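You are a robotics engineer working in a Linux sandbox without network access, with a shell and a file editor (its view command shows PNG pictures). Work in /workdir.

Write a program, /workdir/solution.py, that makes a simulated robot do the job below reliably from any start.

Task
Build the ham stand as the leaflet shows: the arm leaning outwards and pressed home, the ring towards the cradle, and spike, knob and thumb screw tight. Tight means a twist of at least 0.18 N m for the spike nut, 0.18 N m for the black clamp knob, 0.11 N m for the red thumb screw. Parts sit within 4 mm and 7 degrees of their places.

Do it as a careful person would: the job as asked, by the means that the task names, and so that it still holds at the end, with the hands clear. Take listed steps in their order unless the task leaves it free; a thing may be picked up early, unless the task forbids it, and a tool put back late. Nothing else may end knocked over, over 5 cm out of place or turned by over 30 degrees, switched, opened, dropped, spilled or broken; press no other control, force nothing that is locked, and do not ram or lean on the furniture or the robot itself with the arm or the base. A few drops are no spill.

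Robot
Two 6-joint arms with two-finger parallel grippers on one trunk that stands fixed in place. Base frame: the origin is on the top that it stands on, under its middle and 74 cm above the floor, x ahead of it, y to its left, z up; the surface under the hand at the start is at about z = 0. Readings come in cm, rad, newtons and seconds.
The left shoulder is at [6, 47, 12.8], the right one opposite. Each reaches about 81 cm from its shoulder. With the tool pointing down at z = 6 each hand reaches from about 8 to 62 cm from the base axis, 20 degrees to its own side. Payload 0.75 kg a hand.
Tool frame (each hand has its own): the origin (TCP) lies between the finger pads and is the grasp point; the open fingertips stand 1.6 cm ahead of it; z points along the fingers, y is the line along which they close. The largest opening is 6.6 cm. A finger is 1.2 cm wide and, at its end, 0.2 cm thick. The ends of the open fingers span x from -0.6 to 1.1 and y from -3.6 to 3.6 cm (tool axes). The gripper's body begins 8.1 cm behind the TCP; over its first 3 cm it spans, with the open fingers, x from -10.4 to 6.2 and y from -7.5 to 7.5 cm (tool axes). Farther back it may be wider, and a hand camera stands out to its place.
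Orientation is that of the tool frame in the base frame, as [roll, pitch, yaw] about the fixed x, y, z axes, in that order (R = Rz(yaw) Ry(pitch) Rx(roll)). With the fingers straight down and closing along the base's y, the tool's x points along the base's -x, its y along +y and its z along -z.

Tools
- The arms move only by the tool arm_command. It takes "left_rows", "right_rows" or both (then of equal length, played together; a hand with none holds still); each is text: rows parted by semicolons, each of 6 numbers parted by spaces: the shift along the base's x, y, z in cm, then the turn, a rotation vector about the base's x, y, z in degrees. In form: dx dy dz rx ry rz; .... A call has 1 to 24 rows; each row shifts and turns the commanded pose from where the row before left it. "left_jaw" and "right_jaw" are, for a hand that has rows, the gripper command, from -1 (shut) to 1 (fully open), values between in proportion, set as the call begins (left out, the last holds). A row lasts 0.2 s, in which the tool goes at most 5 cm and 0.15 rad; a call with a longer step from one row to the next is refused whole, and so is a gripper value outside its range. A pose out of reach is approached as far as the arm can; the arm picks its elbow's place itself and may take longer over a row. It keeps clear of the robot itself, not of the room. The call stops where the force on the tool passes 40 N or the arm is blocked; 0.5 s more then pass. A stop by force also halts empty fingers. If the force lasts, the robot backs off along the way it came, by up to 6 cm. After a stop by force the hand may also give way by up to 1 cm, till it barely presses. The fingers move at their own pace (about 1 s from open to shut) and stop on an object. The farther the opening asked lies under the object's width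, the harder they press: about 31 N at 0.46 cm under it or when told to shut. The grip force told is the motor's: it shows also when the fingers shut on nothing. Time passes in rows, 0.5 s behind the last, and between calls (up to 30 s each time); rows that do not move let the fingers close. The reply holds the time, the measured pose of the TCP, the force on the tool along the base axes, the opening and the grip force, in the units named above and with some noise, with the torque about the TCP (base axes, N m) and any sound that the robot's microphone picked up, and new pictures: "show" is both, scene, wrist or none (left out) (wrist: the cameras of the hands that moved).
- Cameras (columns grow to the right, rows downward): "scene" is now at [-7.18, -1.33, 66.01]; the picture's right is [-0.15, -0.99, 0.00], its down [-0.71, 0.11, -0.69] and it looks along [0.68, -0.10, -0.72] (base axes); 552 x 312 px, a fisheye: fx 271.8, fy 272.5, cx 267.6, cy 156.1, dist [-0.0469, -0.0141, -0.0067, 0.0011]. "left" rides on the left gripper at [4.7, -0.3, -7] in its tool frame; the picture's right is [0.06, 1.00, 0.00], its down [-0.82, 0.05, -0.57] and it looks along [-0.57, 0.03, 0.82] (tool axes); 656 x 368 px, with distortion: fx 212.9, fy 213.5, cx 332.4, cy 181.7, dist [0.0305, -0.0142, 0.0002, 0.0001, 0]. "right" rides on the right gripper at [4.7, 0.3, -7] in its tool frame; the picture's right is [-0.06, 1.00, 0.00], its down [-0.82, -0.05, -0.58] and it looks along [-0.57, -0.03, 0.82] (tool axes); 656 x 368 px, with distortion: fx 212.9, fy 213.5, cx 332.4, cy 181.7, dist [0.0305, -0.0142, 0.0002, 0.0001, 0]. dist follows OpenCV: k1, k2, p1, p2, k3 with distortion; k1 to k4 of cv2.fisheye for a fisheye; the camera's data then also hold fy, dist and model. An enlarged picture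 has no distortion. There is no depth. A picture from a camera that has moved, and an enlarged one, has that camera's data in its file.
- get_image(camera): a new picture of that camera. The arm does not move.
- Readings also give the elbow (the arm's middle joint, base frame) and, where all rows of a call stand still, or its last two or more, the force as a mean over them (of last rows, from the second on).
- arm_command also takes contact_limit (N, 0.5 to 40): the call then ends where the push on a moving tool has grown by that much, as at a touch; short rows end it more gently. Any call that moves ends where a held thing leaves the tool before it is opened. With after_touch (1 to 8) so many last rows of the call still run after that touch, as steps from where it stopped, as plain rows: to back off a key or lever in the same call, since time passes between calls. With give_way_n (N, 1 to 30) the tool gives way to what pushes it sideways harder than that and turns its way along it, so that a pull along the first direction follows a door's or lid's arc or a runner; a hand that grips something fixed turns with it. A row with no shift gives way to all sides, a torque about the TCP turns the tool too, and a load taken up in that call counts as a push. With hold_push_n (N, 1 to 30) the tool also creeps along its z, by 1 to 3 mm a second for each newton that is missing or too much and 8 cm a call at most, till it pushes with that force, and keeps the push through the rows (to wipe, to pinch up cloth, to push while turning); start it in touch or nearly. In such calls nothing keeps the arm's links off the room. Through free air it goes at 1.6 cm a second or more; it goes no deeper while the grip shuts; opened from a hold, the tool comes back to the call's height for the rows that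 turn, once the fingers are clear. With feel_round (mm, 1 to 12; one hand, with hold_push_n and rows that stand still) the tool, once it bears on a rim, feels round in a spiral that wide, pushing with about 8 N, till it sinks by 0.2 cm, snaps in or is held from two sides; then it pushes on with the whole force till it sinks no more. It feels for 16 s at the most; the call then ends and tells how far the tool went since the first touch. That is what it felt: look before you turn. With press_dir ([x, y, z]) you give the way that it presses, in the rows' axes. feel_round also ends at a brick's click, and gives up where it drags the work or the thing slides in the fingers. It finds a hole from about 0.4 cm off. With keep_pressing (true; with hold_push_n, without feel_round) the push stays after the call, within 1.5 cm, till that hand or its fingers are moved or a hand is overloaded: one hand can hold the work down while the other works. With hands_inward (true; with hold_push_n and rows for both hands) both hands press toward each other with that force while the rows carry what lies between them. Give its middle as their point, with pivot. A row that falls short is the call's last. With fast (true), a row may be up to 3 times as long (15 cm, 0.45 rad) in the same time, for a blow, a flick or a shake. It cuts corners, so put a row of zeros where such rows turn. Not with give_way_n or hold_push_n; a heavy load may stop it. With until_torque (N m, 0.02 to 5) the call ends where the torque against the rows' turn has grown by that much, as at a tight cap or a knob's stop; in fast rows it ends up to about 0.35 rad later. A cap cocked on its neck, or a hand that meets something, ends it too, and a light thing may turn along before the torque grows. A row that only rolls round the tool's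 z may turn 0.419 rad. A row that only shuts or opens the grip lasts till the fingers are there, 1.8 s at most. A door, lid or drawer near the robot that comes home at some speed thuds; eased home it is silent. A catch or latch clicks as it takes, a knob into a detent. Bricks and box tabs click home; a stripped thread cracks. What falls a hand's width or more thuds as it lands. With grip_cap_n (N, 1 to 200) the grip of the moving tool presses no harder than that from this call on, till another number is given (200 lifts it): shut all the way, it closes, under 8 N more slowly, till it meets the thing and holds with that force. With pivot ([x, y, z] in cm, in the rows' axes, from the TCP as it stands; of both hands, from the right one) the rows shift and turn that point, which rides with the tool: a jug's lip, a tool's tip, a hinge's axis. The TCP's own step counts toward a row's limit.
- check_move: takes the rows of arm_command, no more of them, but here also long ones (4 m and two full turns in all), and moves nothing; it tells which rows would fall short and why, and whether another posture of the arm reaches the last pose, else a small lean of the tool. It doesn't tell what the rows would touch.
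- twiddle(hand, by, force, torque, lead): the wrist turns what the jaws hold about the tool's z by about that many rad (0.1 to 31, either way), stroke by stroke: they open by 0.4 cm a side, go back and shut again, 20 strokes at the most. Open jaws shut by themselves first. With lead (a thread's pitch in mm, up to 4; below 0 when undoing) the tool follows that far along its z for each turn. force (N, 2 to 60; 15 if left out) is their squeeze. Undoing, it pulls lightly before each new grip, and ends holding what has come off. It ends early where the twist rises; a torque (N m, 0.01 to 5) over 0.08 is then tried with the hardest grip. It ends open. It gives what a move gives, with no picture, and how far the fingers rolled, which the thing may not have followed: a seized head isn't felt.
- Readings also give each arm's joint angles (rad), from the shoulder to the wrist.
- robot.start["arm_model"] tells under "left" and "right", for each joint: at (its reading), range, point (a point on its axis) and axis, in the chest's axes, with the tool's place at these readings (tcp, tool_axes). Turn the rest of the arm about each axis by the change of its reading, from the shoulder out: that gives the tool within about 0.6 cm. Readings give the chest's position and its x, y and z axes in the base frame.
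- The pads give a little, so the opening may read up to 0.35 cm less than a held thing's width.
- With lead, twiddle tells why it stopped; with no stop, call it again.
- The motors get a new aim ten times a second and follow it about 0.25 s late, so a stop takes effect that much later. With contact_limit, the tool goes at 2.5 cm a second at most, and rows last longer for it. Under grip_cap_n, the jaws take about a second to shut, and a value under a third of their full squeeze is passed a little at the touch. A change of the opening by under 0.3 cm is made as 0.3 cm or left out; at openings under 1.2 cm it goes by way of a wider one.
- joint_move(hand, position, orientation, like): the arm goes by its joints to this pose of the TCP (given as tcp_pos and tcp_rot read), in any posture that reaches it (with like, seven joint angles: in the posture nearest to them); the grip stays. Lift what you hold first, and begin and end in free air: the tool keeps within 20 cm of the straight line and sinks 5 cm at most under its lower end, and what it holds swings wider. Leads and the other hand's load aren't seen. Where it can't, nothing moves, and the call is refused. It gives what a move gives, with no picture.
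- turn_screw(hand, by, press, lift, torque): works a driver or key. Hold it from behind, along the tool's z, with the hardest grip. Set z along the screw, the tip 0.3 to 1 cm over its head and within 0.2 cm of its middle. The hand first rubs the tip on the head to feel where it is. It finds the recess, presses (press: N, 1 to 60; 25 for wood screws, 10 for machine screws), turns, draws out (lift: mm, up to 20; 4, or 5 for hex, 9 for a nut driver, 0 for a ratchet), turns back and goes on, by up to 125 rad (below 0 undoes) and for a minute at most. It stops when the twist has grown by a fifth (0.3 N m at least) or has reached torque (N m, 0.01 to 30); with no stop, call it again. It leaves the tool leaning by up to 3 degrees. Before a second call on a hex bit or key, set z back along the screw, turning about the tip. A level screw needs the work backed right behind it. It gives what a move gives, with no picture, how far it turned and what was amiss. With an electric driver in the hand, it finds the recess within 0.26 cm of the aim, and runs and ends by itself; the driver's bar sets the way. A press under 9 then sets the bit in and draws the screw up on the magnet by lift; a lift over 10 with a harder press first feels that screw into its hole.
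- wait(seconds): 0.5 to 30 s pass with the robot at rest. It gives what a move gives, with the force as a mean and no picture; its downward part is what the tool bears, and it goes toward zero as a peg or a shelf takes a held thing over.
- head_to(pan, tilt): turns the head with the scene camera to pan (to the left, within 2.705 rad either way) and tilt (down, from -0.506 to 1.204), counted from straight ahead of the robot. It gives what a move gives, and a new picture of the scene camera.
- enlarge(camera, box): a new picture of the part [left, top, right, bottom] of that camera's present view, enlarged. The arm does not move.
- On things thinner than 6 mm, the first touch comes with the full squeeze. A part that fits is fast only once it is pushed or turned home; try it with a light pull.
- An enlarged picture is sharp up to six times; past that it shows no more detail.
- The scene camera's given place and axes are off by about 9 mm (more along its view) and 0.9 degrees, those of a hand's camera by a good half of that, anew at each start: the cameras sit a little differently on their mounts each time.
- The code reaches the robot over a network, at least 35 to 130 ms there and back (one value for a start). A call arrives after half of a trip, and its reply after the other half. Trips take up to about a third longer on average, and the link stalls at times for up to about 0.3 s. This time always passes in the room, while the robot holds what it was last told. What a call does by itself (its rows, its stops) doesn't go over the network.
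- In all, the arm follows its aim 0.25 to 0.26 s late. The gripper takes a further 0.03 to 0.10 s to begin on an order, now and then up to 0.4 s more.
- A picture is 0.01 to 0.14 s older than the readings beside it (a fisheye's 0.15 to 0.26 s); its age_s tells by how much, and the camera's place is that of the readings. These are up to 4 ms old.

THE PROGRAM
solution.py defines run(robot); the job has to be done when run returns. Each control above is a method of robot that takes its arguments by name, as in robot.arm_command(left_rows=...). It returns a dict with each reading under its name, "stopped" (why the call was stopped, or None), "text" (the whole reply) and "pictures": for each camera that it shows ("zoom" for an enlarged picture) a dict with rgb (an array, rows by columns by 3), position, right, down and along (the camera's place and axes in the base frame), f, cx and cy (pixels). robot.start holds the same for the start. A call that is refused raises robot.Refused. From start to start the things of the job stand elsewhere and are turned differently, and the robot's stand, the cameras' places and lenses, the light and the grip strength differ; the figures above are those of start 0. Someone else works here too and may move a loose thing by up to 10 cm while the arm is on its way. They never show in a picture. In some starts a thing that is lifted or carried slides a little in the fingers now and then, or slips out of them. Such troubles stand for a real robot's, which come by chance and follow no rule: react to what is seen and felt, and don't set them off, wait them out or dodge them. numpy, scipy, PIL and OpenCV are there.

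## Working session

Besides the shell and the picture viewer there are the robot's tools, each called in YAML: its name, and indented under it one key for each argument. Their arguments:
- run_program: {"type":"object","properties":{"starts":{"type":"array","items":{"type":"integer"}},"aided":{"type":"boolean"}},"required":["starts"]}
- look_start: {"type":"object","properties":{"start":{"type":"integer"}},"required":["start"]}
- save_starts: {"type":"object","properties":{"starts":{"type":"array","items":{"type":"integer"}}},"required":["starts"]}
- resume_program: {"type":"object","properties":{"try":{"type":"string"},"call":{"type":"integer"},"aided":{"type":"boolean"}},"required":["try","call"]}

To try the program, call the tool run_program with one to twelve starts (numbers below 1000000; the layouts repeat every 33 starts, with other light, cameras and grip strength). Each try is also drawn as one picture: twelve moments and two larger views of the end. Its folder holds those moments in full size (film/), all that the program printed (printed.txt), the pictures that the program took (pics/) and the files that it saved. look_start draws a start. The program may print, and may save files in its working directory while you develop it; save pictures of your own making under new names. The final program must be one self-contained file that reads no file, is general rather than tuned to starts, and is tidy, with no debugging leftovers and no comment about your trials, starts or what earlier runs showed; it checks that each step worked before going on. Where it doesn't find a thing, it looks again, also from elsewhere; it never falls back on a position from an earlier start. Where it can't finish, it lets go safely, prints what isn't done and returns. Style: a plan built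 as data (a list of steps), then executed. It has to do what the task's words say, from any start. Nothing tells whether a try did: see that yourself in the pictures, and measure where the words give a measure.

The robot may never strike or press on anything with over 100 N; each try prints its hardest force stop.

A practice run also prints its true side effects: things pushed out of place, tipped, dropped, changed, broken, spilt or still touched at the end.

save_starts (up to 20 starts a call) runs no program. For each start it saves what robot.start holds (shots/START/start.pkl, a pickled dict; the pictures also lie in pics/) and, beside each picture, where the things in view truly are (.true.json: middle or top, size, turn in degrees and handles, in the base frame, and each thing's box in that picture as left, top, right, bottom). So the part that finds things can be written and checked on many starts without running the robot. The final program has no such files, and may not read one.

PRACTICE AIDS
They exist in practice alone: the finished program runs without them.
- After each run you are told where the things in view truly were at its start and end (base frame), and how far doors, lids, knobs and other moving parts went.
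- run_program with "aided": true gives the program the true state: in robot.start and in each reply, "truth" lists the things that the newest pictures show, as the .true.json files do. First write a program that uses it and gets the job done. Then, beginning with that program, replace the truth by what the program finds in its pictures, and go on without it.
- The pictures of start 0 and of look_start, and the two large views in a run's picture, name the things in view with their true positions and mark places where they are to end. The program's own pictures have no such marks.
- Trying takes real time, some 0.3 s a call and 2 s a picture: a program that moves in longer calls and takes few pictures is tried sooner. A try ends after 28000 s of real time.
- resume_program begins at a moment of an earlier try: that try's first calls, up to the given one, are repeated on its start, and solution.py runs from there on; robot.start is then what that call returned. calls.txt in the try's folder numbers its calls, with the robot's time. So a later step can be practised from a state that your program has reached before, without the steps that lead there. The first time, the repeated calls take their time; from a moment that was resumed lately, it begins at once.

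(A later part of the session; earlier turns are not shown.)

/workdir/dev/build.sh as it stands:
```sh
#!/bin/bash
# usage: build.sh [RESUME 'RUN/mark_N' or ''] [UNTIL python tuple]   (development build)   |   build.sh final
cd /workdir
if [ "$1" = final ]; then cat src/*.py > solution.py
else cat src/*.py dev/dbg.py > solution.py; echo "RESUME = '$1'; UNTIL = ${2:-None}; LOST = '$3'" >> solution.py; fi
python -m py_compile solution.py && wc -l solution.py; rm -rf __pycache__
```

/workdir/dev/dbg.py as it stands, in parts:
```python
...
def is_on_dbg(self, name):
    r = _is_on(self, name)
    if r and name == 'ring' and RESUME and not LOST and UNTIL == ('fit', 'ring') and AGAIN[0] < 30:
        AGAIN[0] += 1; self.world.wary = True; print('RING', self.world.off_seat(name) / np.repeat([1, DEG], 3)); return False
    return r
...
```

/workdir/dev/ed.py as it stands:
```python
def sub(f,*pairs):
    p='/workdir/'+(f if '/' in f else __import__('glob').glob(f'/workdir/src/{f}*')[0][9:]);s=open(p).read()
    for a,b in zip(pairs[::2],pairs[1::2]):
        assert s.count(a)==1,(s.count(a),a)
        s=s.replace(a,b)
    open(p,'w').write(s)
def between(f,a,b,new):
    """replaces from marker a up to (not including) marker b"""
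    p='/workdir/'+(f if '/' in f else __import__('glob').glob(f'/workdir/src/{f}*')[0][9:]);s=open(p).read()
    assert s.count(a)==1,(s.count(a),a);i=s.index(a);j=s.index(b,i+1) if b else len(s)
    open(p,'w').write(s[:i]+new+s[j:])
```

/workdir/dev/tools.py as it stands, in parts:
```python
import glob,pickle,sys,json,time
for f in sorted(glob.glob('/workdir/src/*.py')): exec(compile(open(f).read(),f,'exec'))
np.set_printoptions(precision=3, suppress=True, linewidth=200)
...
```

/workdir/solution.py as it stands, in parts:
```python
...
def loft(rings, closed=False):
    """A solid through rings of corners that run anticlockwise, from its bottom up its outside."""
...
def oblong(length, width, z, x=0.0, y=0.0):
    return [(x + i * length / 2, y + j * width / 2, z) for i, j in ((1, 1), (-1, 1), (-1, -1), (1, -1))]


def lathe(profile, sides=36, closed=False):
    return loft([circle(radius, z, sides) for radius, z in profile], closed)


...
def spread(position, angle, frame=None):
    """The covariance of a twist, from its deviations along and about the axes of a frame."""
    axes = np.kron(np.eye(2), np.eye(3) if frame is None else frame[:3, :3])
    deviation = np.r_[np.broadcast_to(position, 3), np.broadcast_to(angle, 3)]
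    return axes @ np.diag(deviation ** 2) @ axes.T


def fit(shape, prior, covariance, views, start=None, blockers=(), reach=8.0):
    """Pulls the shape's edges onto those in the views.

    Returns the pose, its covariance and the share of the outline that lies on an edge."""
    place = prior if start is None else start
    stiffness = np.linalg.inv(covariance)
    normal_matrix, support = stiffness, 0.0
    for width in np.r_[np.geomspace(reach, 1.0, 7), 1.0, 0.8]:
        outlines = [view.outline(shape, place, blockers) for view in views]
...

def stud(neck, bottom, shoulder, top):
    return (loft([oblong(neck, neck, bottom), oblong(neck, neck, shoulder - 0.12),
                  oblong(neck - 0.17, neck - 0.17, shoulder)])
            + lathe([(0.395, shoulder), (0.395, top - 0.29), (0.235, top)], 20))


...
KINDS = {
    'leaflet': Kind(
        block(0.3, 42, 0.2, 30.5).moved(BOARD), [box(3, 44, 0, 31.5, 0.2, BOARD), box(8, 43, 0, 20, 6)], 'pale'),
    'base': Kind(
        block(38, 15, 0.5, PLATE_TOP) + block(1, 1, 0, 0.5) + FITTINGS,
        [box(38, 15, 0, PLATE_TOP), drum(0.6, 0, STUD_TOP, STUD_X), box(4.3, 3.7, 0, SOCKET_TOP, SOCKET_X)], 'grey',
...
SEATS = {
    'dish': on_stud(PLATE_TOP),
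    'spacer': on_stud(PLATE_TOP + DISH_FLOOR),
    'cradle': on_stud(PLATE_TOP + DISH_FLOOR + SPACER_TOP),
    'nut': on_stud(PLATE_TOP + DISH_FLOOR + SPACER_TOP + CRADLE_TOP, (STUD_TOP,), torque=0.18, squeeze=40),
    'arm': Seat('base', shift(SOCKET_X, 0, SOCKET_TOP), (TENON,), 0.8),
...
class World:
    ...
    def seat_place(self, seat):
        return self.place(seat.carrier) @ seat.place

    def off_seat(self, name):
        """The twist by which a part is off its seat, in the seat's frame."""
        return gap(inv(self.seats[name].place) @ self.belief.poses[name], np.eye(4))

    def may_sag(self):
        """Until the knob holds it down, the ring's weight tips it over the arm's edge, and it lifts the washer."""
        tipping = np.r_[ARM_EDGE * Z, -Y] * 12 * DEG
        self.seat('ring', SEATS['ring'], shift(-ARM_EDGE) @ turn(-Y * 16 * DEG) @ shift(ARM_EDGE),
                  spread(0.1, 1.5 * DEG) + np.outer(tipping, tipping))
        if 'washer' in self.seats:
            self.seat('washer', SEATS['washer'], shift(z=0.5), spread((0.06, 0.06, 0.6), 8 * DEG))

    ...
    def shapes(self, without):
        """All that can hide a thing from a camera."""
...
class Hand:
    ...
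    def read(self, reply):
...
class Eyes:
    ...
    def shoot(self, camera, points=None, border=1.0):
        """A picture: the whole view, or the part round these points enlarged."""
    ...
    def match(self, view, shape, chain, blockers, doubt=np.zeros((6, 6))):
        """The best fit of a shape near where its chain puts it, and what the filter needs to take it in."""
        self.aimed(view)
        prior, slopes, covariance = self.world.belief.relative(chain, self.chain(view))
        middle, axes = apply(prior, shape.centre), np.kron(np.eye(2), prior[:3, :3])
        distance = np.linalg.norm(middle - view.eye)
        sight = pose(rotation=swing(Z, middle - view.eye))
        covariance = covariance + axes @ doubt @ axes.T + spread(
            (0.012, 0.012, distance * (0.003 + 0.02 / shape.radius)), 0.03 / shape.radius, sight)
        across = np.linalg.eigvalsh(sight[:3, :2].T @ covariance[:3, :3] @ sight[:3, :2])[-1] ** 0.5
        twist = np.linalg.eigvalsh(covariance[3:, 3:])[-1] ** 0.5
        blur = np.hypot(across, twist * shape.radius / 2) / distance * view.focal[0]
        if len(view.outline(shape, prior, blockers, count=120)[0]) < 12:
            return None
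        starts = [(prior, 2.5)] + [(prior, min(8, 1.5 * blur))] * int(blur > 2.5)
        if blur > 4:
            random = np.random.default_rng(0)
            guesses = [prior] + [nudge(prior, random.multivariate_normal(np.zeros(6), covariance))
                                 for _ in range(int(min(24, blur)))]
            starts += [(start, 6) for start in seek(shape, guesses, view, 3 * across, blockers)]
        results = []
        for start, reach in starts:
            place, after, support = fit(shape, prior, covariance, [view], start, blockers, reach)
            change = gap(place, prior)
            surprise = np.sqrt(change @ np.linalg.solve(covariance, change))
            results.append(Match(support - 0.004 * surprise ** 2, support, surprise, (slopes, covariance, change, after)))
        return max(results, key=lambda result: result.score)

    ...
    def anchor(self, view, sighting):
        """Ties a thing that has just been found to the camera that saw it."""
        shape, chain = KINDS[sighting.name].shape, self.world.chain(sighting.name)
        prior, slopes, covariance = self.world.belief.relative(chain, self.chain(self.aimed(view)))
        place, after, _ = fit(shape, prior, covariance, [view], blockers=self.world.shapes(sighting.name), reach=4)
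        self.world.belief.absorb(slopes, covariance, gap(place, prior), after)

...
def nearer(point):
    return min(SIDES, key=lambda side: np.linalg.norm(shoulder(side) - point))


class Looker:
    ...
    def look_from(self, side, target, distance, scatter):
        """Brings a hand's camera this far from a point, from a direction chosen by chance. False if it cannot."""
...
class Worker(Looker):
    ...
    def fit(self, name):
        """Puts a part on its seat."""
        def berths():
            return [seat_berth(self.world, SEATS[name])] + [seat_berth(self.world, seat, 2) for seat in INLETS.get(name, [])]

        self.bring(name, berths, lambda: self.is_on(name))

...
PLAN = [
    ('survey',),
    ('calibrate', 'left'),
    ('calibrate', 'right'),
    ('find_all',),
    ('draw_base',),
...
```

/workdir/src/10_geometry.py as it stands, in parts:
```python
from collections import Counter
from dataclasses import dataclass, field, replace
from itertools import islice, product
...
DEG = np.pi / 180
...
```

```bash
cd /workdir && cat src/70_survey.py src/80_looker.py
```

```text
# ---------------------------------------------------------------- finding things

def soft(value, low, high):
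    return np.clip((value - low) / (high - low), 0, 1).astype(np.float32)


def grown(mask, pixels):
    return cv2.dilate(mask, cv2.getStructuringElement(cv2.MORPH_ELLIPSE, (2 * pixels + 1,) * 2))


@dataclass
class Sighting:
    name: str
    place: np.ndarray
    score: float


class Chart(View):
    """Pictures taken from one point, redrawn as a single view straight down onto the table."""

    def __init__(self, views, low, high, scale=8):
        eye, self.scale = views[0].eye, scale       # pixels for each cm
        x, y = (np.arange(top, bottom, -1 / scale) for top, bottom in zip(high, low))
        ground = np.dstack([*np.meshgrid(x, y, indexing='ij'), np.zeros((len(x), len(y)))])
        rgb, self.seen = np.zeros(ground.shape, np.uint8), np.zeros(ground.shape[:2], bool)
        for view in views:
            pixels = view.project(ground)
            inside = view.inside(pixels, 1) & (unit(ground - eye) @ view.camera[:3, 2] > 0.47)
            rgb[inside] = view.sample(pixels, view.rgb)[inside]
            self.seen |= inside
        super().__init__(dict(rgb=rgb, f=eye[2] * self.scale, cx=(high[1] - eye[1]) * self.scale,
                              cy=(high[0] - eye[0]) * self.scale, position=eye, right=-Y, down=-X, along=-Z))
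        self.source, self.mount = views[0].source, views[0].mount + [inv(views[0].camera) @ self.camera]
        self.sort_colours(np.zeros_like(self.seen))

    def sort_colours(self, slate):
        """Notes how much each pixel has of each colour, as it stands out from the green table or the base's slate."""
        logs = np.log(cv2.GaussianBlur(self.rgb.astype(np.float32), (0, 0), 1.3) + 6)
        tone = np.dstack([logs[..., 0] - logs[..., 1], logs[..., 2] - logs[..., 1], logs.mean(axis=2)])
        lit = tone[self.seen & (tone[..., 2] > np.log(50))]
        green = -np.maximum(lit[:, 0] + lit[:, 1], 2 * lit[:, 0] + lit[:, 1] / 3)
        red, blue, light = (tone - np.median(lit[green > np.percentile(green, 96) - 0.1], axis=0)).transpose(2, 0, 1)
        other = np.max([soft(red + blue, 0.06, 0.2), soft(red, 0.15, 0.3), soft(light, -0.9, -1.3)], axis=0)
        bare = (1 - other) * self.seen
        around = cv2.blur(bare * light, (9 * self.scale,) * 2) / (cv2.blur(bare, (9 * self.scale,) * 2) + 0.02)
        other = np.maximum(other, 0.8 * soft(light - around, -0.3, -0.55))
        if slate.any():
            other[slate] = soft(np.abs(tone[slate] - np.median(tone[slate], axis=0)).max(axis=1), 0.25, 0.5)
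        gold = soft(red, 0.2, 0.35) * soft(blue + 0.25 * red, -0.1, -0.3)
        scarlet = soft(red, 0.5, 0.8) * (1 - gold)
        grey = other * (1 - gold) * (1 - scarlet)
        self.slate = slate
        self.colours = {'any': other, 'gold': gold, 'red': scarlet, 'grey': grey,
                        'black': grey * soft(light, -0.7, -1.1), 'pale': other * soft(light, -0.6, -0.3)}

    def point(self, pixel, height=0.0):
        """Where the ray through a pixel has this height."""
        ray = self.camera[:3, :3] @ np.r_[(pixel - self.middle) / self.focal, 1]
        return self.eye + ray * (height - self.eye[2]) / ray[2]

    def behind(self, shapes):
        """The pixels that these shapes cover or nearly cover."""
        return grown(np.max([self.silhouette(shape) for shape in shapes], axis=0), int(0.6 * self.scale))

    def table_top(self):
        """The top of the table, as a flat box."""
        bare = cv2.morphologyEx(np.uint8(self.seen & (self.colours['any'] < 0.3)), cv2.MORPH_OPEN, np.ones((15, 15)))
        patches = cv2.findContours(bare, cv2.RETR_EXTERNAL, cv2.CHAIN_APPROX_SIMPLE)[0]
        areas = [cv2.contourArea(patch) for patch in patches]
        outline = np.vstack([patch for patch, area in zip(patches, areas) if area > 0.3 * max(areas)])
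        corners = np.array([self.point(pixel) for pixel in cv2.boxPoints(cv2.minAreaRect(outline))])
        frame = pose(corners.mean(axis=0), rot(Z * wrap(heading(corners[1] - corners[0]), np.pi / 2)))
        return box(*np.ptp(apply(inv(frame), corners), axis=0)[:2], -1, 0, frame=frame)

    def spots(self, kind, free, count):
        """The pixels round which there is the most of a kind's colour."""
        width = kind.shape.radius * self.scale / 2
        small = cv2.resize(self.colours[kind.colour] * free, None, fx=0.25, fy=0.25, interpolation=cv2.INTER_AREA)
        density = cv2.GaussianBlur(small, (0, 0), width / 4)
        rows, columns = np.nonzero((density == grown(density, int(width / 2))) & (density > 0.15))
        return [np.array([columns[index], rows[index]]) * 4 + 1.5 for index in np.argsort(-density[rows, columns])[:count]]

    def overlay(self, kind, guess, other, free):
        """Slides a pose to where its silhouette agrees best with what stands out from the table."""
        middle = apply(guess, kind.shape.centre)
        pixels = self.project(apply(guess, kind.shape.points))
        slack = int((0.6 * kind.shape.radius + 0.8 * max(0.0, middle[2] - 5)) * self.scale) + 4
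        low, size = pixels.min(axis=0).astype(int) - self.scale, np.ptp(pixels, axis=0).astype(int) + 2 * self.scale + 1
        inside = self.silhouette(kind.shape.moved(guess), low, tuple(size[::-1])).astype(np.float32)
        rows, columns = (np.arange(low[axis] - slack, low[axis] + size[axis] + slack) for axis in (1, 0))
        common, covered, seen, around = (
            cv2.matchTemplate(image.take(rows, 0, mode='clip').take(columns, 1, mode='clip'), mask, cv2.TM_CCORR)
            for image, mask in ((other * self.colours[kind.colour], inside), (other, inside), (free, inside),
                                (other, grown(inside, self.scale - 1) - inside)))
        agreement = (common + 2 * covered) / 3 / (np.maximum(seen, min(0.6 * inside.sum(), 140 * self.scale ** 2)) + around)
        row, column = np.unravel_index(agreement.argmax(), agreement.shape)
        moved = self.point(self.project(middle) + [column - slack, row - slack], middle[2])
        return agreement.max(), common[row, column] / max(seen[row, column], 1), pose(moved - middle) @ guess

    def sightings(self, name, free, blockers, strayed):
        """The likeliest places of a thing among the free pixels. One that has strayed may well lie in a rare way."""
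        kind, result = KINDS[name], []
        other, radius = self.colours['any'] * free, kind.shape.radius
        for pixel, up in product(self.spots(kind, free, 3 if radius > 12 else 7), kind.rests):
            floor = shift(z=PLATE_TOP * self.slate[int(pixel[1]) - 1, int(pixel[0]) - 1])
            height = apply(floor @ kind.rest(up), kind.shape.centre)[2]
            poses = [floor @ kind.rest(up, self.point(pixel, height)[:2], yaw) for yaw in kind.yaws(up, np.pi / 12)]
            overlays = sorted((self.overlay(kind, guess, other, free) for guess in poses), key=lambda overlay: -overlay[0])
            guesses = [guess for agreement, colour, guess in overlays[:4]
                       if agreement > max(0.38, overlays[0][0] - 0.15) and colour > 0.4]
            if strayed and guesses:
                guesses += seek(kind.shape, poses, self, 0.6 * radius, blockers, 2)
            for guess in guesses:
                place, _, support = fit(kind.shape, guess, spread((1, 1, 0.7), (0.03, 0.03, 0.2)), [self],
                                        blockers=blockers, reach=self.scale / 2 + radius / 2)
                middle = apply(place, kind.shape.centre)
                place = floor @ kind.settled(pose(self.point(self.project(middle), height) - middle) @ place)
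                rarity = (0.08 if strayed else 0.2) * (up is not kind.rests[0])
                result.append(Sighting(name, place, self.overlay(kind, place, other, free)[0] + support - rarity))
        return result


BY_SIZE = (('leaflet',), ('base',), ('holder', 'arm', 'dish', 'cradle', 'ring'), ('spacer', 'knob', 'washer', 'screw'),
           ('nut',))


def recognise(world, eyes, chart, least, refuted):
    """Lays the things that the world lacks into it, as far as the chart shows them with the least score.

    Returns the sightings that fell short of it."""
    hints = []
    for group in BY_SIZE:
        names = [name for name in group if name not in world.carrier]
        if not names:
            continue
        frame, half, _ = world.table
        top = block(*2 * half[:2] - (1.5 if 'leaflet' in names else 5), -0.1, 0).moved(frame @ shift(z=0.5))
        top = eyes.aimed(chart).silhouette(top) * chart.seen
        blockers = world.shapes(without=None) + ROBOT_SHAPES
        strayed, slate = names[0] in world.last_seen, np.zeros_like(chart.seen)
        if strayed and 'base' in world.carrier:
            slate = chart.silhouette(block(37.4, 14.4, PLATE_TOP - 0.01, PLATE_TOP).moved(world.place('base'))) * chart.seen
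            slate = slate > chart.behind(world.shapes(without='base') + [FITTINGS.moved(world.place('base'))])
        chart.sort_colours(slate)
        free, taken = np.float32(slate | (top > chart.behind(blockers))), np.zeros_like(top)
        found = [sighting for name in names for sighting in chart.sightings(name, free, blockers, strayed)]
        for sighting in sorted(found, key=lambda sighting: -sighting.score):
            mask = chart.silhouette(KINDS[sighting.name].shape.moved(sighting.place))
            doubted = any(name == sighting.name and np.linalg.norm(point - sighting.place[:3, 3]) < 4
                          for name, point in refuted)
            if sighting.name in world.carrier or sighting.score < 0.85 or (mask & taken).sum() > 0.3 * mask.sum():
                continue
            taken |= mask
            if sighting.score > least + 0.2 * doubted:
                world.lay(sighting.name, sighting.place, 2.0, 3 * DEG)
                eyes.anchor(chart, sighting)
            else:
                hints.append(sighting)
    return hints


# ---------------------------------------------------------------- looking about

def facing(yaw, tilt=0.0):
    """The tool's axes with the fingers down, the camera on the side of yaw, and tilted towards it."""
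    return rot(Z * yaw) @ rot(X * np.pi) @ rot(Y * tilt)


def nearer(point):
    return min(SIDES, key=lambda side: np.linalg.norm(shoulder(side) - point))


class Looker:
    """Keeps the world up to date by the cameras of the head and the hands."""

    def __init__(self, robot):
        self.world, self.hands, self.parked = World(), {}, set()
        self.belief = self.world.belief
        for side in SIDES:
            self.hands[side] = Hand(robot, self.world, side, self.hands)
        self.eyes = Eyes(robot, self.world, self.hands)
        self.refuted = []       # things with places where they seemed to be, but were not
        self.least = 1.18       # the score at which a sighting is believed

    def park(self, keep=None):
        for side, hand in self.hands.items():
            if side != keep and side not in self.parked:
                hand.travel(pose((24, 50 * SIDES[side], 32), facing(np.pi)), margin=3)
                self.parked.add(side)

    def use(self, side):
        """The hand of this side, with the other one out of its way."""
        self.park(keep=side)
        self.parked.discard(side)
        return self.hands[side]

    def look_at(self, hand, name, border=1.0):
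        """Makes sure of a thing. True if it has not moved."""
        view = self.eyes.shoot(hand.side, apply(self.world.place(name), KINDS[name].cloud), border)
        verdict = self.eyes.observe(view, name, wary=True)
        if verdict == 'gone':
            raise Lost(name)
        return verdict != 'moved'

    def look_from(self, side, target, distance, scatter):
        """Brings a hand's camera this far from a point, from a direction chosen by chance. False if it cannot."""
        space = self.hands[side].space()
        for attempt in range(600):
            lean = np.r_[self.world.random.normal(0, scatter + attempt / 1500, 2), 0]
            axes = rot(lean) @ facing(self.world.random.uniform(0, 2 * np.pi), 0.3)
            tool = pose(target - axes @ (LENS[:3, 3] + distance * unit(Z - 0.45 * X)), axes)
            joints = joints_for(side, tool)
            if leeway(joints) > 0.1 and space.room(joints) > 2.9:
                self.use(side).travel(tool, None if self.world.held_by(side) else WIDEST, margin=3)
                return True
        return False

    def scan_from_head(self):
        self.park()
        tiles = [np.array(list(product((x, x + 42), (y, y + 50), (0,)))) for x in (-8, 30) for y in (-73, -25, 23)]
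        chart = Chart([self.eyes.shoot('scene')] + [self.eyes.shoot('scene', tile, 0) for tile in tiles], (-18, -90), (86, 82))
        if self.world.table is None:
            self.world.stand_at(chart.table_top())
        return recognise(self.world, self.eyes, chart, self.least, self.refuted)

    def scan_from_hand(self, point, half, distance, leniency=0.0):
        """Searches a square of the table with the nearer hand's camera. Returns the sightings that are in doubt."""
        world, target = self.world, np.r_[point[:2], 0]
        side = nearer(target)
        if not self.look_from(side, target, distance, 0.1):
            return []
        view = self.eyes.shoot(side, np.array(oblong(2 * half, 2 * half, 0, *target[:2])), 0)
        for name, carrier in world.carrier.items():
            if carrier is None and np.abs(apply(world.place(name), KINDS[name].hull) - target).max(axis=1).min() < half - 2:
                self.eyes.observe(view, name, wary=True)
        chart = Chart([self.eyes.aimed(view)], target[:2] - half, target[:2] + half, 200 // half)
        return recognise(world, self.eyes, chart, self.least - leniency, self.refuted)

    def find(self, name):
        """Looks for a thing where it was last seen, then from the head, then all over the table from the hands."""
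        last, hints = self.world.last_seen.get(name), []
        if last is not None:
            hints += self.scan_from_hand(last, 14, 27)
            self.refuted += [(name, last)] * (name not in [hint.name for hint in hints])
        if name not in self.world.carrier:
            hints += self.scan_from_head()
        hints = [(hint.place[:3, 3], 12, 22, 0.1) for hint in sorted(hints, key=lambda hint: -hint.score) if hint.name == name]
        behind_arms = [((20, 56 * sign), 16, 27) for sign in (-1, 1)]
        for square in hints[:3] + behind_arms + [(point, 22, 32) for point in product((32, 8, 54), (-16, 16, -48, 48))]:
            if name not in self.world.carrier:
                self.scan_from_hand(*square)
        if name not in self.world.carrier:
            self.refuted.clear()
            self.least = max(0.95, self.least - 0.12)
            raise Trouble(f'the {name} is nowhere to be seen')

    def confirm(self, name, cameras):
        """Looks at a thing and all that bears it, with one camera after the other till it is seen. True if it is."""
        world = self.world
        for camera in cameras:
            if camera == 'scene':
                self.park()
            elif not self.look_from(camera, world.middle(name), 22, 0.4):
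                continue
            for link in world.chain(name):
                view = self.eyes.shoot(camera, apply(world.place(link), KINDS[link].hull), 3)
                if self.eyes.observe(view, link, wary=True) in SEEN and link == name:
                    return True
        return False

    def check_swing(self, name):
        """Looks whether a part has swung round on its stud, and notes it if so."""
        world, seat, believed = self.world, SEATS[name], self.belief.poses[name]
        stud, best = world.seat_place(seat)[:3, 3], (0.55, believed)
        if self.look_from(nearer(stud), stud, 24, 0.25):
            view, blockers = self.eyes.shoot(nearer(stud), stud[None], 12), world.shapes(without=name)
            for spin in spins(Z, np.arange(0, 360, 20) * DEG):
                self.belief.poses[name] = swung = seat.place @ spin @ inv(seat.place) @ believed
                found = self.eyes.match(view, KINDS[name].shape, world.chain(name), blockers, world.mishap(name))
                if found and found.score > best[0]:
                    best = found.score, swung
            self.belief.poses[name] = best[1]
            self.eyes.observe(view, name, wary=True)

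    def survey(self):
        for side in SIDES:
            self.eyes.observe_fingers(self.eyes.wide[side])
        self.eyes.turn_head(0.0, 1.05)
        self.scan_from_head()

    def calibrate(self, side):
        """Learns the arm's errors from how the base and the fingers look in several postures."""
        if 'base' not in self.world.carrier:
            self.find('base')
        good = 0
        for _ in range(8):
            target = apply(self.world.place('base'), [self.world.random.uniform(-12, 12), 0, PLATE_TOP])
            if self.look_from(side, target, self.world.random.uniform(22, 28), 0.35):
                view = self.eyes.shoot(side)
                good += self.eyes.observe(view, 'base', wary=good > 1) in SEEN
                if good < 3:
                    self.eyes.observe_fingers(view)
                if good == 4:
                    return
        raise Lost('base')

    def find_all(self):
        for name in KINDS:
            if name not in self.world.carrier and name != 'leaflet':
                self.find(name)
```

```bash
cd /workdir && cat src/75_planner.py
```

```text
# ---------------------------------------------------------------- planning where to hold a part and where to put it

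STAND_OFF = 4.0     # how far the hand is drawn back to look at what it takes or has left


@dataclass
class Berth:
    """A pose in which a part stays when the hand lets go: on the table or in a seat."""
    place: np.ndarray
    seat: Seat = None
    cost: float = 0.0
    lean: float = 0.0       # how far the hand leans to one finger's side

    @property
    def rise(self):
        return self.seat.gates[0] + 0.8 if self.seat else 1.5


@dataclass
class Hold:
    """A hand's grasp on a part at a berth. The spin is a turn after which the part looks the same."""
    side: str
    grasp: Grasp
    spin: np.ndarray
    berth: Berth

    def tool(self, place):
        """The tool's pose when the part has this one."""
        return place @ self.spin @ self.grasp.tool @ askew(self.berth.lean)


def askew(lean):
    return shift(z=0.6) @ turn(X * lean) @ shift(z=-0.6)


def actual_grasp(world, name):
    side, in_hand = world.carrier[name], world.belief.poses[name]
    square = angle_between(in_hand[:3, 2], -Z) < 10 * DEG and np.linalg.norm(inv(in_hand)[:2, 3]) < 0.6
    return Grasp(inv(in_hand), world.openings[side], 0.0, square)


def room_on_table(world, boxes, points):
    """How far points are from the boxes, and from the strip along the table's edge."""
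    return np.minimum(distances(boxes, points).min(axis=0), world.inland(points) - 5)


def free_spots(world, name, avoid=(), radius=None):
    """Well spread places on the table with room for a part, or for a disc of this radius."""
    spots = np.array(list(product(np.arange(6, 52, 2.0), np.arange(-56, 57, 2.0), [1.0])))
    room = room_on_table(world, world.obstacles(ignore=[name]) + list(avoid), spots) - (radius or KINDS[name].shape.radius)
    costs = 0.5 * np.maximum(5 - room, 0) + 0.03 * np.linalg.norm(spots - world.place(name)[:3, 3], axis=1)
    costs[room < 1.5] = np.inf
    chosen = []
    while np.isfinite(costs.min()) and len(chosen) < 48:
        chosen.append(spots[costs.argmin(), :2])
        costs[np.linalg.norm(spots - spots[costs.argmin()], axis=1) < 7] = np.inf
    return chosen


def table_berths(world, name, ups, avoid=()):
    kind, boxes, berths = KINDS[name], world.obstacles(ignore=[name]) + list(avoid), []
    for spot, up in product(free_spots(world, name, avoid, min(kind.shape.radius, 4.0)), ups):
        for yaw in kind.yaws(up, np.pi / 6):
            place = kind.rest(up, spot, yaw)
            room = room_on_table(world, boxes, apply(place, kind.hull)).min()
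            cost = 0.5 * max(5 - room, 0) + 0.03 * np.linalg.norm(spot - world.place(name)[:2, 3])
            berths += [Berth(place, None, cost + 3 * (kind.round and abs(up[2]) < 0.9))] * int(room > 1.5)
    return berths


def seat_berth(world, seat, cost=0.0):
    return Berth(world.seat_place(seat), seat, cost)


class Regrasps:
    """Finds the easiest way, by one grasp or several, from where a part is to one of the goals."""

    def __init__(self, world, name, starts, goals, stops=(), grasps=None, ignore=()):
        """Without starts, the part starts in the hand that holds it."""
        self.kind, self.holder = KINDS[name], None if starts else world.carrier[name]
        self.berths, self.starts = (starts or [None]) + goals + list(stops), len(starts) or 1
        self.goals = slice(self.starts, self.starts + len(goals))
        self.grasps = (grasps or self.kind.grasps) + ([] if starts else [actual_grasp(world, name)])
        self.tools = self.kind.spins[None] @ np.array([grasp.tool for grasp in self.grasps])[:, None]
        self.boxes, self.over_table = world.obstacles(ignore=[name, *ignore]), {}
        self.extra = np.tile([8 + grasp.cost for grasp in self.grasps], 2)
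        self.extra += world.random.uniform(0, 5 * world.wary, len(self.extra))
        self.costs = np.array([self.ease(berth) for berth in self.berths], np.float32)
        if self.holder:
            self.costs[0, list(SIDES).index(self.holder), -1] = 0

    def ease(self, berth):
        """For each hand, grasp and spin: how awkward the arm's posture is at this berth."""
        costs = np.full((2, *self.tools.shape[:2]), np.inf)
        if berth is None:
            return costs
        level, tools = (*berth.place[2].round(3), berth.lean), self.tools @ askew(berth.lean) if berth.lean else self.tools
        if level not in self.over_table:
            heights = berth.place[2] @ tools
            corners = np.array([np.pad(hand_corners(grasp.opening), ((0, 0), (0, 1)), constant_values=1)
                                for grasp in self.grasps])
            lowest = heights @ corners.transpose(0, 2, 1) - 0.4 * (corners[:, None, :, 2] < -5)
            lowest[-1] += 0.35 * bool(self.holder)
            self.over_table[level] = (lowest.min(axis=2) > 0.02) & (heights[..., 2] < -0.3)
        usable = self.over_table[level]
        if berth.seat and berth.seat.torque:
            usable = usable & np.array([grasp.square for grasp in self.grasps])[:, None]
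        tools = berth.place @ tools[usable]
        tilt = np.arccos(np.clip(-tools[:, 2, 2], -1, 1))
        for index, side in enumerate(SIDES):
            if np.linalg.norm(berth.place[:3, 3] - shoulder(side)) < 88:
                joints = joints_for(side, np.array([tools, shift(z=berth.rise) @ tools, tools @ shift(z=-STAND_OFF)]))
                spare = (leeway(joints) + [[0], [0], [0.08]]).min(axis=0)
                cost = 12 * np.maximum(0.3 - spare, 0) + 2 * tilt ** 2 + 0.1 * joints[0, :, 5] ** 2 + joints[0, :, 3] ** 2
                costs[index][usable] = np.where(spare > 0.02, cost, np.inf)
        return costs

    def crowding(self, hold):
        """The added cost of things near the hand, and over it."""
        tool = hold.tool(hold.berth.place)
        back = tool @ shift(z=-STAND_OFF)
        joints = joints_for(hold.side, np.array([tool, back, shift(z=hold.berth.rise) @ tool, shift(z=8) @ back]))
        space, room = Space(hold.side, self.boxes, hold.grasp.opening), 3.0
        for posture in joints[:3]:
            room = min(room, space.room(posture))
            if room < -0.05:
                return np.inf
        return 4 * max(0.0, 1.2 - room) + 10 * max(0.0, 0.3 - room) + 2 * np.clip(1.2 - space.room(joints[3]), 0, 3)

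    def cheapest(self, best):
        """The cost of the cheapest way, and its holds as (berth, hand and grasp)."""
        stay = np.array([berth.cost if berth else 0 for berth in self.berths])
        starting = np.arange(len(best)) < self.starts
        reached, rounds, found = np.where(starting, stay, np.inf), [], (np.inf, None)
        for _ in range(4):
            picks = reached[:, None] + best
            puts = picks.min(axis=0) + self.extra + best
            rounds.append((picks.argmin(axis=0), puts.argmin(axis=1)))
            reached = np.where(starting, np.inf, puts.min(axis=1) + stay)
            berth = self.starts + reached[self.goals].argmin()
            if reached[berth] < found[0]:
                found = (reached[berth], [])
                for sources, grasps in rounds[::-1]:
                    found[1][:0] = [(sources[grasps[berth]], grasps[berth]), (berth, grasps[berth])]
                    berth = sources[grasps[berth]]
            reached[self.goals] = np.inf
            if reached.min() + 8 >= found[0]:
                break
        return found

    def solve(self):
        """The cost and the holds. What stands near a hold is only looked at once the hold seems worth having."""
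        costs = self.costs.reshape(len(self.berths), -1, self.kind.turns)
        best, checked = costs.min(axis=2), np.zeros(costs.shape, bool)
        checked[0] = self.holder is not None
        while True:
            total, way = self.cheapest(best)
            if way is None:
                return np.inf, []
            holds, sure = [], True
            for berth, option in way:
                side, grasp = list(SIDES)[option // len(self.grasps)], self.grasps[option % len(self.grasps)]
                while True:
                    spin = costs[berth, option].argmin()
                    hold = Hold(side, grasp, self.kind.spins[spin], self.berths[berth])
                    if checked[berth, option, spin] or np.isinf(costs[berth, option, spin]):
                        break
                    costs[berth, option, spin] += self.crowding(hold)
                    checked[berth, option, spin] = True
                sure &= costs[berth, option, spin] < best[berth, option] + 0.2
                best[berth, option] = costs[berth, option, spin]
                holds.append(hold)
            if sure:
                return total, holds


def plan_holds(world, name, goals, avoid=()):
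    """The holds that bring a part to one of the goals: where it is taken, where it is put, and so on."""
    kind, carrier, place = KINDS[name], world.carrier[name], world.place(name)
    starts = [] if carrier in SIDES else [Berth(place, world.seats.get(name))]
    if carrier is None:
        starts += [Berth(place, None, 2 + 0.3 * abs(lean), lean * DEG) for lean in kind.leans]
    lodgings = [seat_berth(world, seat) for seat in LODGINGS.get(name, []) if seat.carrier in world.carrier]
    as_it_lies = kind.settled(place)[2, :3]
    likely = [up for up in kind.rests if max(up @ as_it_lies, up @ Z, up @ kind.rests[0]) > 0.99]
    cost, holds = Regrasps(world, name, starts, goals).solve() if goals else (np.inf, [])
    for ups, enough in ((likely, 19), (kind.rests, np.inf)):
        if goals and cost >= enough:
            cost, holds = Regrasps(world, name, starts, goals, table_berths(world, name, ups, avoid) + lodgings).solve()
    topples = [] if holds or as_it_lies @ Z > 0.99 else table_berths(world, name, kind.topples, avoid)
    if topples:
        holds = Regrasps(world, name, starts, topples, grasps=kind.grasps + list(kind.rescues)).solve()[1]
    if not holds:
        raise Trouble(f'no hand can bring the {name} to its place', name)
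    return holds


def seat_on_base(name):
    return np.eye(4) if name == 'base' else seat_on_base(SEATS[name].carrier) @ SEATS[name].place


def hemmed_in(world, name):
    """Whether a part will be hard to get at once the parts before it stand on the base."""
    earlier, berths = list(SEATS)[:list(SEATS).index(name)], [Berth(world.place(name))]
    without, beside = (Regrasps(world, name, berths, berths, ignore=earlier) for _ in range(2))
    beside.boxes += [(world.place('base') @ seat_on_base(other) @ frame, *sizes)
                     for other in earlier for frame, *sizes in KINDS[other].boxes]
    return beside.solve()[0] > without.solve()[0] + 5


def elbow_room(base):
    """The parts of the table, round the stud and the socket, from which the stand will keep the hands."""
    return [drum(10, 0, 3, STUD_X, base), drum(14, 0, 3, SOCKET_X, base)]


# ---------------------------------------------------------------- planning how to draw the base within reach

GYRATION = 20.0     # how far from its middle the base's friction acts


def spare_reach(places):
    """For each pose of the base and each threaded part: by how much the nearer hand outreaches it from above."""
    wrists = np.array([(seat_on_base(name) @ shift(z=seat.gates[0] + STAND_OFF + WRIST + TIP + 1.6))[:, 3]
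                       for name, seat in SEATS.items() if seat.torque])
    wrists = (places @ wrists.T).swapaxes(-1, -2)[..., :3]
    reach = np.min([np.linalg.norm(wrists - shoulder(side), axis=-1) for side in SIDES], axis=0)
    return np.minimum(UPPER_ARM + FOREARM - 0.5 - reach, np.linalg.norm(wrists[..., :2], axis=-1) - 13)


def dragged(place, handle, way):
    """The poses through which the base slides when a point of it is drawn along the way."""
    path = [place]
    for _ in range(8):
        lever = np.cross(Z, path[-1][:3, :3] @ handle) / GYRATION
        pull = np.linalg.solve(np.eye(3) + np.outer(lever, lever), way / 8)
        path.append(nudge(path[-1], np.r_[pull, Z * (lever @ pull) / GYRATION]))


def pan_lag(side, point, way):
    """How far the base's friction holds the arm's soft first joint back."""
    return 0.002 * np.cross(point - shoulder(side), unit(way))[2]


def strain(side, tools, way):
    """How hard it is to drag from these tool poses: across a long lever, outwards, or inwards with a stretched elbow."""
    point, elbows = tools[0, 0, :3, 3], np.clip(joints_for(side, tools)[..., 2], 0.2, 1.5)
    lag = abs(pan_lag(side, point, way)) * np.linalg.norm(point - shoulder(side))
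    outwards = unit(point - shoulder(side)) @ unit(way)
    return (8 * max(0.0, lag - 2.5) ** 2 + 60 * max(0.0, outwards - 0.4)
            + 20 * np.maximum(abs(outwards) / np.sin(elbows) - 1.15, 0))


@dataclass
class Drag:
    hold: Hold
    handle: np.ndarray
    way: np.ndarray
    path: np.ndarray
    in_the_way: list


def plan_drag(world, balked):
    """The drag that brings the threads best within reach for the least upset, or None if none is worth it.

    It shuns the likes of the drags that have balked."""
    def awkwardness(place):
        return np.sum(np.maximum(3.5 - spare_reach(place), 0) ** 1.5)

    start, options = world.place('base'), []
    for x, way in product((STUD_X, SOCKET_X), product(range(-20, 21, 2), range(-24, 25, 2), [0])):
        path = dragged(start, x * X, np.array(way, float))
        options.append((awkwardness(path[-1]) + 0.15 * np.linalg.norm(way), x * X, np.array(way, float), path))
    rim = block(38, 15, 0.5, PLATE_TOP).cloud(1.5)
    fixed = ROBOT_BOXES + world.walls + [part for name in ('holder', 'leaflet') for part in world.boxes(name)]
    loose = [name for name in SEATS if world.carrier.get(name, '') is None]
    best = (awkwardness(start) - 1, None)
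    for cost, handle, way, path in sorted(options, key=lambda option: option[0]):
        if cost >= best[0]:
            break
        swept = [apply(place, rim) for place in path[::2]]

        def crowds(boxes, margin):
            gaps = np.array([distances(boxes, points).min(axis=1) for points in swept])
            return np.any(gaps < np.minimum(gaps[0] - 0.2, margin + 0.1 * np.linalg.norm(way)))

        if crowds(fixed, 1.5) or world.inland(swept[-1]).min() < 2:
            continue
        in_the_way = [name for name in loose if crowds(world.boxes(name), 2.5)]
        grasps = [grasp for grasp in KINDS['base'].grasps if abs(grasp.tool[0, 3] - handle[0]) < 2
                  and abs((start @ grasp.tool)[:3, 1] @ unit(way)) > 0.7]
        cost += 2.5 * len(in_the_way)
        if cost < best[0] and grasps:
            regrasps = Regrasps(world, 'base', [Berth(start)], [Berth(path[-1])], [], grasps, in_the_way)
            for index, side in enumerate(SIDES):
                alike = [drag.hold.side == side and drag.handle[0] == handle[0] and angle_between(drag.way, way) < 0.3
                         for drag in balked]
                regrasps.costs[0, index] += strain(side, start @ regrasps.tools, way) + 15 * sum(alike)
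            ease, holds = regrasps.solve()
            if holds and cost + 0.3 * (ease - 8) < best[0]:
                best = (cost + 0.3 * (ease - 8), Drag(holds[0], handle, way, path, in_the_way))
    return best[1]
```

```bash
cd /workdir && cat > /tmp/t.py <<'EOF'
exec(open('/workdir/dev/ed.py').read())
sub('30', "def fit(shape, prior", "def fit_edges(shape, prior")
sub('65',
"fit(shape, prior, covariance, [view], start, blockers, reach)", "fit_edges(shape, prior, covariance, view, start, blockers, reach)",
"fit(shape, prior, covariance, [view], blockers=", "fit_edges(shape, prior, covariance, view, blockers=")
sub('70',
"""fit(kind.shape, guess, spread((1, 1, 0.7), (0.03, 0.03, 0.2)), [self],
                                        blockers""", """fit_edges(kind.shape, guess, spread((1, 1, 0.7), (0.03, 0.03, 0.2)), self,
                                              blockers""")
between('55', "    def off_seat(self, name):", "    def may_sag(self):", "")
sub('10', "from collections import Counter\n", '''"""Builds the ham stand with two arms.

PLAN, at the end of this file, lists the leaflet's steps; carry_out works through it and repeats what has not worked.

The parts are known by their shapes (KINDS) and by where they go (SEATS). They are found by colour and outline, and
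then followed by fitting their edges to each new picture. One Kalman filter (Belief) holds their poses together with
the errors of the arms and the cameras, so every look also makes the arms truer. A search over grasps (Regrasps)
decides which hand takes a part and how, and whether it has to be put down and taken anew on the way.
"""

from collections import Counter
''')
sub('50',
"""def stud(neck, bottom, shoulder, top):
    return (loft([oblong(neck, neck, bottom), oblong(neck, neck, shoulder - 0.12),
                  oblong(neck - 0.17, neck - 0.17, shoulder)])
            + lathe([(0.395, shoulder), (0.395, top - 0.29), (0.235, top)], 20))""",
"""def stud(neck, bottom, neck_top, top):
    return (loft([oblong(neck, neck, bottom), oblong(neck, neck, neck_top - 0.12),
                  oblong(neck - 0.17, neck - 0.17, neck_top)])
            + lathe([(0.395, neck_top), (0.395, top - 0.29), (0.235, top)], 20))""")
sub('80',
"""        stud, best = world.seat_place(seat)[:3, 3], (0.55, believed)
        if self.look_from(nearer(stud), stud, 24, 0.25):
            view, blockers = self.eyes.shoot(nearer(stud), stud[None], 12), world.shapes(without=name)""",
"""        pivot, best = world.seat_place(seat)[:3, 3], (0.55, believed)
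        if self.look_from(nearer(pivot), pivot, 24, 0.25):
            view, blockers = self.eyes.shoot(nearer(pivot), pivot[None], 12), world.shapes(without=name)""")
import glob, re
for p in sorted(glob.glob('/workdir/src/*.py')):
    s = open(p).read().strip('\n') + '\n'
    s = re.sub(r'\n{4,}', '\n\n\n', s)
    if not p.endswith('10_geometry.py'): s = '\n\n' + s
    open(p, 'w').write(s)
sub('dev/dbg.py', "print('RING', self.world.off_seat(name) / np.repeat([1, DEG], 3)); ", "")
EOF
python /tmp/t.py; dev/build.sh final; awk 'length>120{print FILENAME":"FNR": "length": "$0}' src/*.py; python -m pyflakes solution.py 2>&1 | head; python -m pycodestyle --max-line-length=120 solution.py 2>&1 | head -3
python - <<'EOF'
import ast,re,collections
s=open('/workdir/solution.py').read(); t=ast.parse(s)
defs=set()
for n in ast.walk(t):
    if isinstance(n,(ast.FunctionDef,ast.ClassDef)): defs.add(n.name)
    elif isinstance(n,ast.Name) and isinstance(n.ctx,ast.Store): defs.add(n.id)
    elif isinstance(n,ast.Attribute) and isinstance(n.ctx,ast.Store): defs.add(n.attr)
    elif isinstance(n,ast.alias): defs.add(n.asname or n.name)
used=set()
for n in ast.walk(t):
    if isinstance(n,ast.Name) and isinstance(n.ctx,ast.Load): used.add(n.id)
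    elif isinstance(n,ast.Attribute) and isinstance(n.ctx,ast.Load): used.add(n.attr)
    elif isinstance(n,ast.Constant) and isinstance(n.value,str): used.add(n.value)
print('unused', sorted(defs-used))
for f in ast.walk(t):
    if isinstance(f,ast.FunctionDef):
        loads={n.id for n in ast.walk(f) if isinstance(n,ast.Name) and isinstance(n.ctx,ast.Load)}
        st={n.id for n in ast.walk(f) if isinstance(n,ast.Name) and isinstance(n.ctx,ast.Store)}|{a.arg for a in f.args.args}
        u=st-loads-{'_','self'}
        if u: print(f.name,u)
EOF
```

```text
2491 solution.py
src/30_view.py:151: 122:         columns, rows = np.clip(np.round((pixels + 0.5) * scale - 0.5), 0, np.array(small.shape[1::-1]) - 1).astype(int).T
src/50_parts.py:45: 122:         self.grasps = [grasp for grasp in self.grasps if distances(self.boxes, apply(grasp.tool, PALM_CLOUD)).min() > 1.5]
src/50_parts.py:126: 121:         grasps=[grasp for x, z, across, width in ((STUD_X, 4.6, X, 1.0), (STUD_X, 4.6, Y, 1.0), (SOCKET_X, 4.1, X, 4.26),
src/50_parts.py:130: 125:         block(12, 7, 0, HOLDER_TOP) + loop(oblong(3.11, 2.51, HOLDER_TOP, -2.5)) + loop(oblong(0.92, 0.92, HOLDER_TOP, 4.2)),
src/50_parts.py:136: 121:         + [box(0.45, 2.8, 0, DISH_TOP, 5.22, turn(Z * angle * DEG)) for angle in range(0, 360, 30)], 'grey', (Z, -Z), 24,
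src/50_parts.py:158: 122:         [box(3, 2.4, -TENON, 0), box(4.3, 3.4, 0, 4, 0.05), box(3.6, 3.4, 4, 8.2, 0.6), box(4.5, 3.4, 8.2, ARM_TOP, 2.05),
src/55_world.py:80: 133:         self.walls = [box(10, 400, -10, 200, half[0] + 5, frame), box(10, 400, -10, 200, half[1] + 21, frame @ turn(-Z * np.pi / 2))]
src/55_world.py:129: 121:         rise, tilt = (0.7, 14) if name in self.last_seen and name in SEATS else (0.03, 1)      # it may lean on something
src/55_world.py:162: 122:         return [rod(points[1], points[2], 5.0), rod(points[2], points[3], 3.5), rod(points[3], apply(tool, -11 * Z), 4.5),
src/55_world.py:173: 121:         things = [name for name, carrier in self.carrier.items() if name not in ignore and (not side or carrier != side)]
src/55_world.py:226: 123:             corners = joints_for(self.side, np.array([pose(share * rise * (Z + drift) + share ** 2 * pull * inwards) @ tool
src/60_hand.py:204: 124:         clear = next((index for index, joints in enumerate(path) if not opening or final.room(joints) > 0.8), len(path) - 1)
src/65_eyes.py:76: 122:             results.append(Match(support - 0.004 * surprise ** 2, support, surprise, (slopes, covariance, change, after)))
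src/70_survey.py:83: 123:         return [np.array([columns[index], rows[index]]) * 4 + 1.5 for index in np.argsort(-density[rows, columns])[:count]]
src/70_survey.py:97: 124:         agreement = (common + 2 * covered) / 3 / (np.maximum(seen, min(0.6 * inside.sum(), 140 * self.scale ** 2)) + around)
src/70_survey.py:110: 123:             overlays = sorted((self.overlay(kind, guess, other, free) for guess in poses), key=lambda overlay: -overlay[0])
src/70_survey.py:144: 124:             slate = chart.silhouette(block(37.4, 14.4, PLATE_TOP - 0.01, PLATE_TOP).moved(world.place('base'))) * chart.seen
src/75_planner.py:52: 123:     room = room_on_table(world, world.obstacles(ignore=[name]) + list(avoid), spots) - (radius or KINDS[name].shape.radius)
src/75_planner.py:99: 123:         level, tools = (*berth.place[2].round(3), berth.lean), self.tools @ askew(berth.lean) if berth.lean else self.tools
src/75_planner.py:116: 122:                 cost = 12 * np.maximum(0.3 - spare, 0) + 2 * tilt ** 2 + 0.1 * joints[0, :, 5] ** 2 + joints[0, :, 3] ** 2
src/75_planner.py:248: 121:     """How hard it is to drag from these tool poses: across a long lever, outwards, or inwards with a stretched elbow."""
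src/80_looker.py:62: 127:         chart = Chart([self.eyes.shoot('scene')] + [self.eyes.shoot('scene', tile, 0) for tile in tiles], (-18, -90), (86, 82))
src/80_looker.py:75: 124:             if carrier is None and np.abs(apply(world.place(name), KINDS[name].hull) - target).max(axis=1).min() < half - 2:
src/80_looker.py:88: 127:         hints = [(hint.place[:3, 3], 12, 22, 0.1) for hint in sorted(hints, key=lambda hint: -hint.score) if hint.name == name]
src/85_worker.py:73: 126:                 hand.drive(hand.joints_to([tool(height + LEAD * twist, twist) for twist in np.linspace(0, last - first, 12)]))
src/85_worker.py:90: 131:             hidden = np.any([shape.hides(wide.eye, local) for shape in blockers] + [~wide.inside(wide.project(local), 12)], axis=0)
src/85_worker.py:102: 123:         verdicts = {other: self.eyes.observe(view, other, wary=carrier is None) for other, carrier in world.carrier.items()
src/85_worker.py:207: 125:             return [seat_berth(self.world, SEATS[name])] + [seat_berth(self.world, seat, 2) for seat in INLETS.get(name, [])]
src/85_worker.py:215: 124:                     and distances([TABLE, *avoid], apply(self.world.place(name), KINDS[name].cloud))[1:].min(initial=1) > 0)
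src/85_worker.py:235: 121:                 self.set_aside(name, [box(44, 21, 0, 3, frame=place) for place in drag.path] + elbow_room(drag.path[-1]))
python3.13: No module named pyflakes
python3.13: No module named pycodestyle
unused ['_', '__add__', '__post_init__']
```

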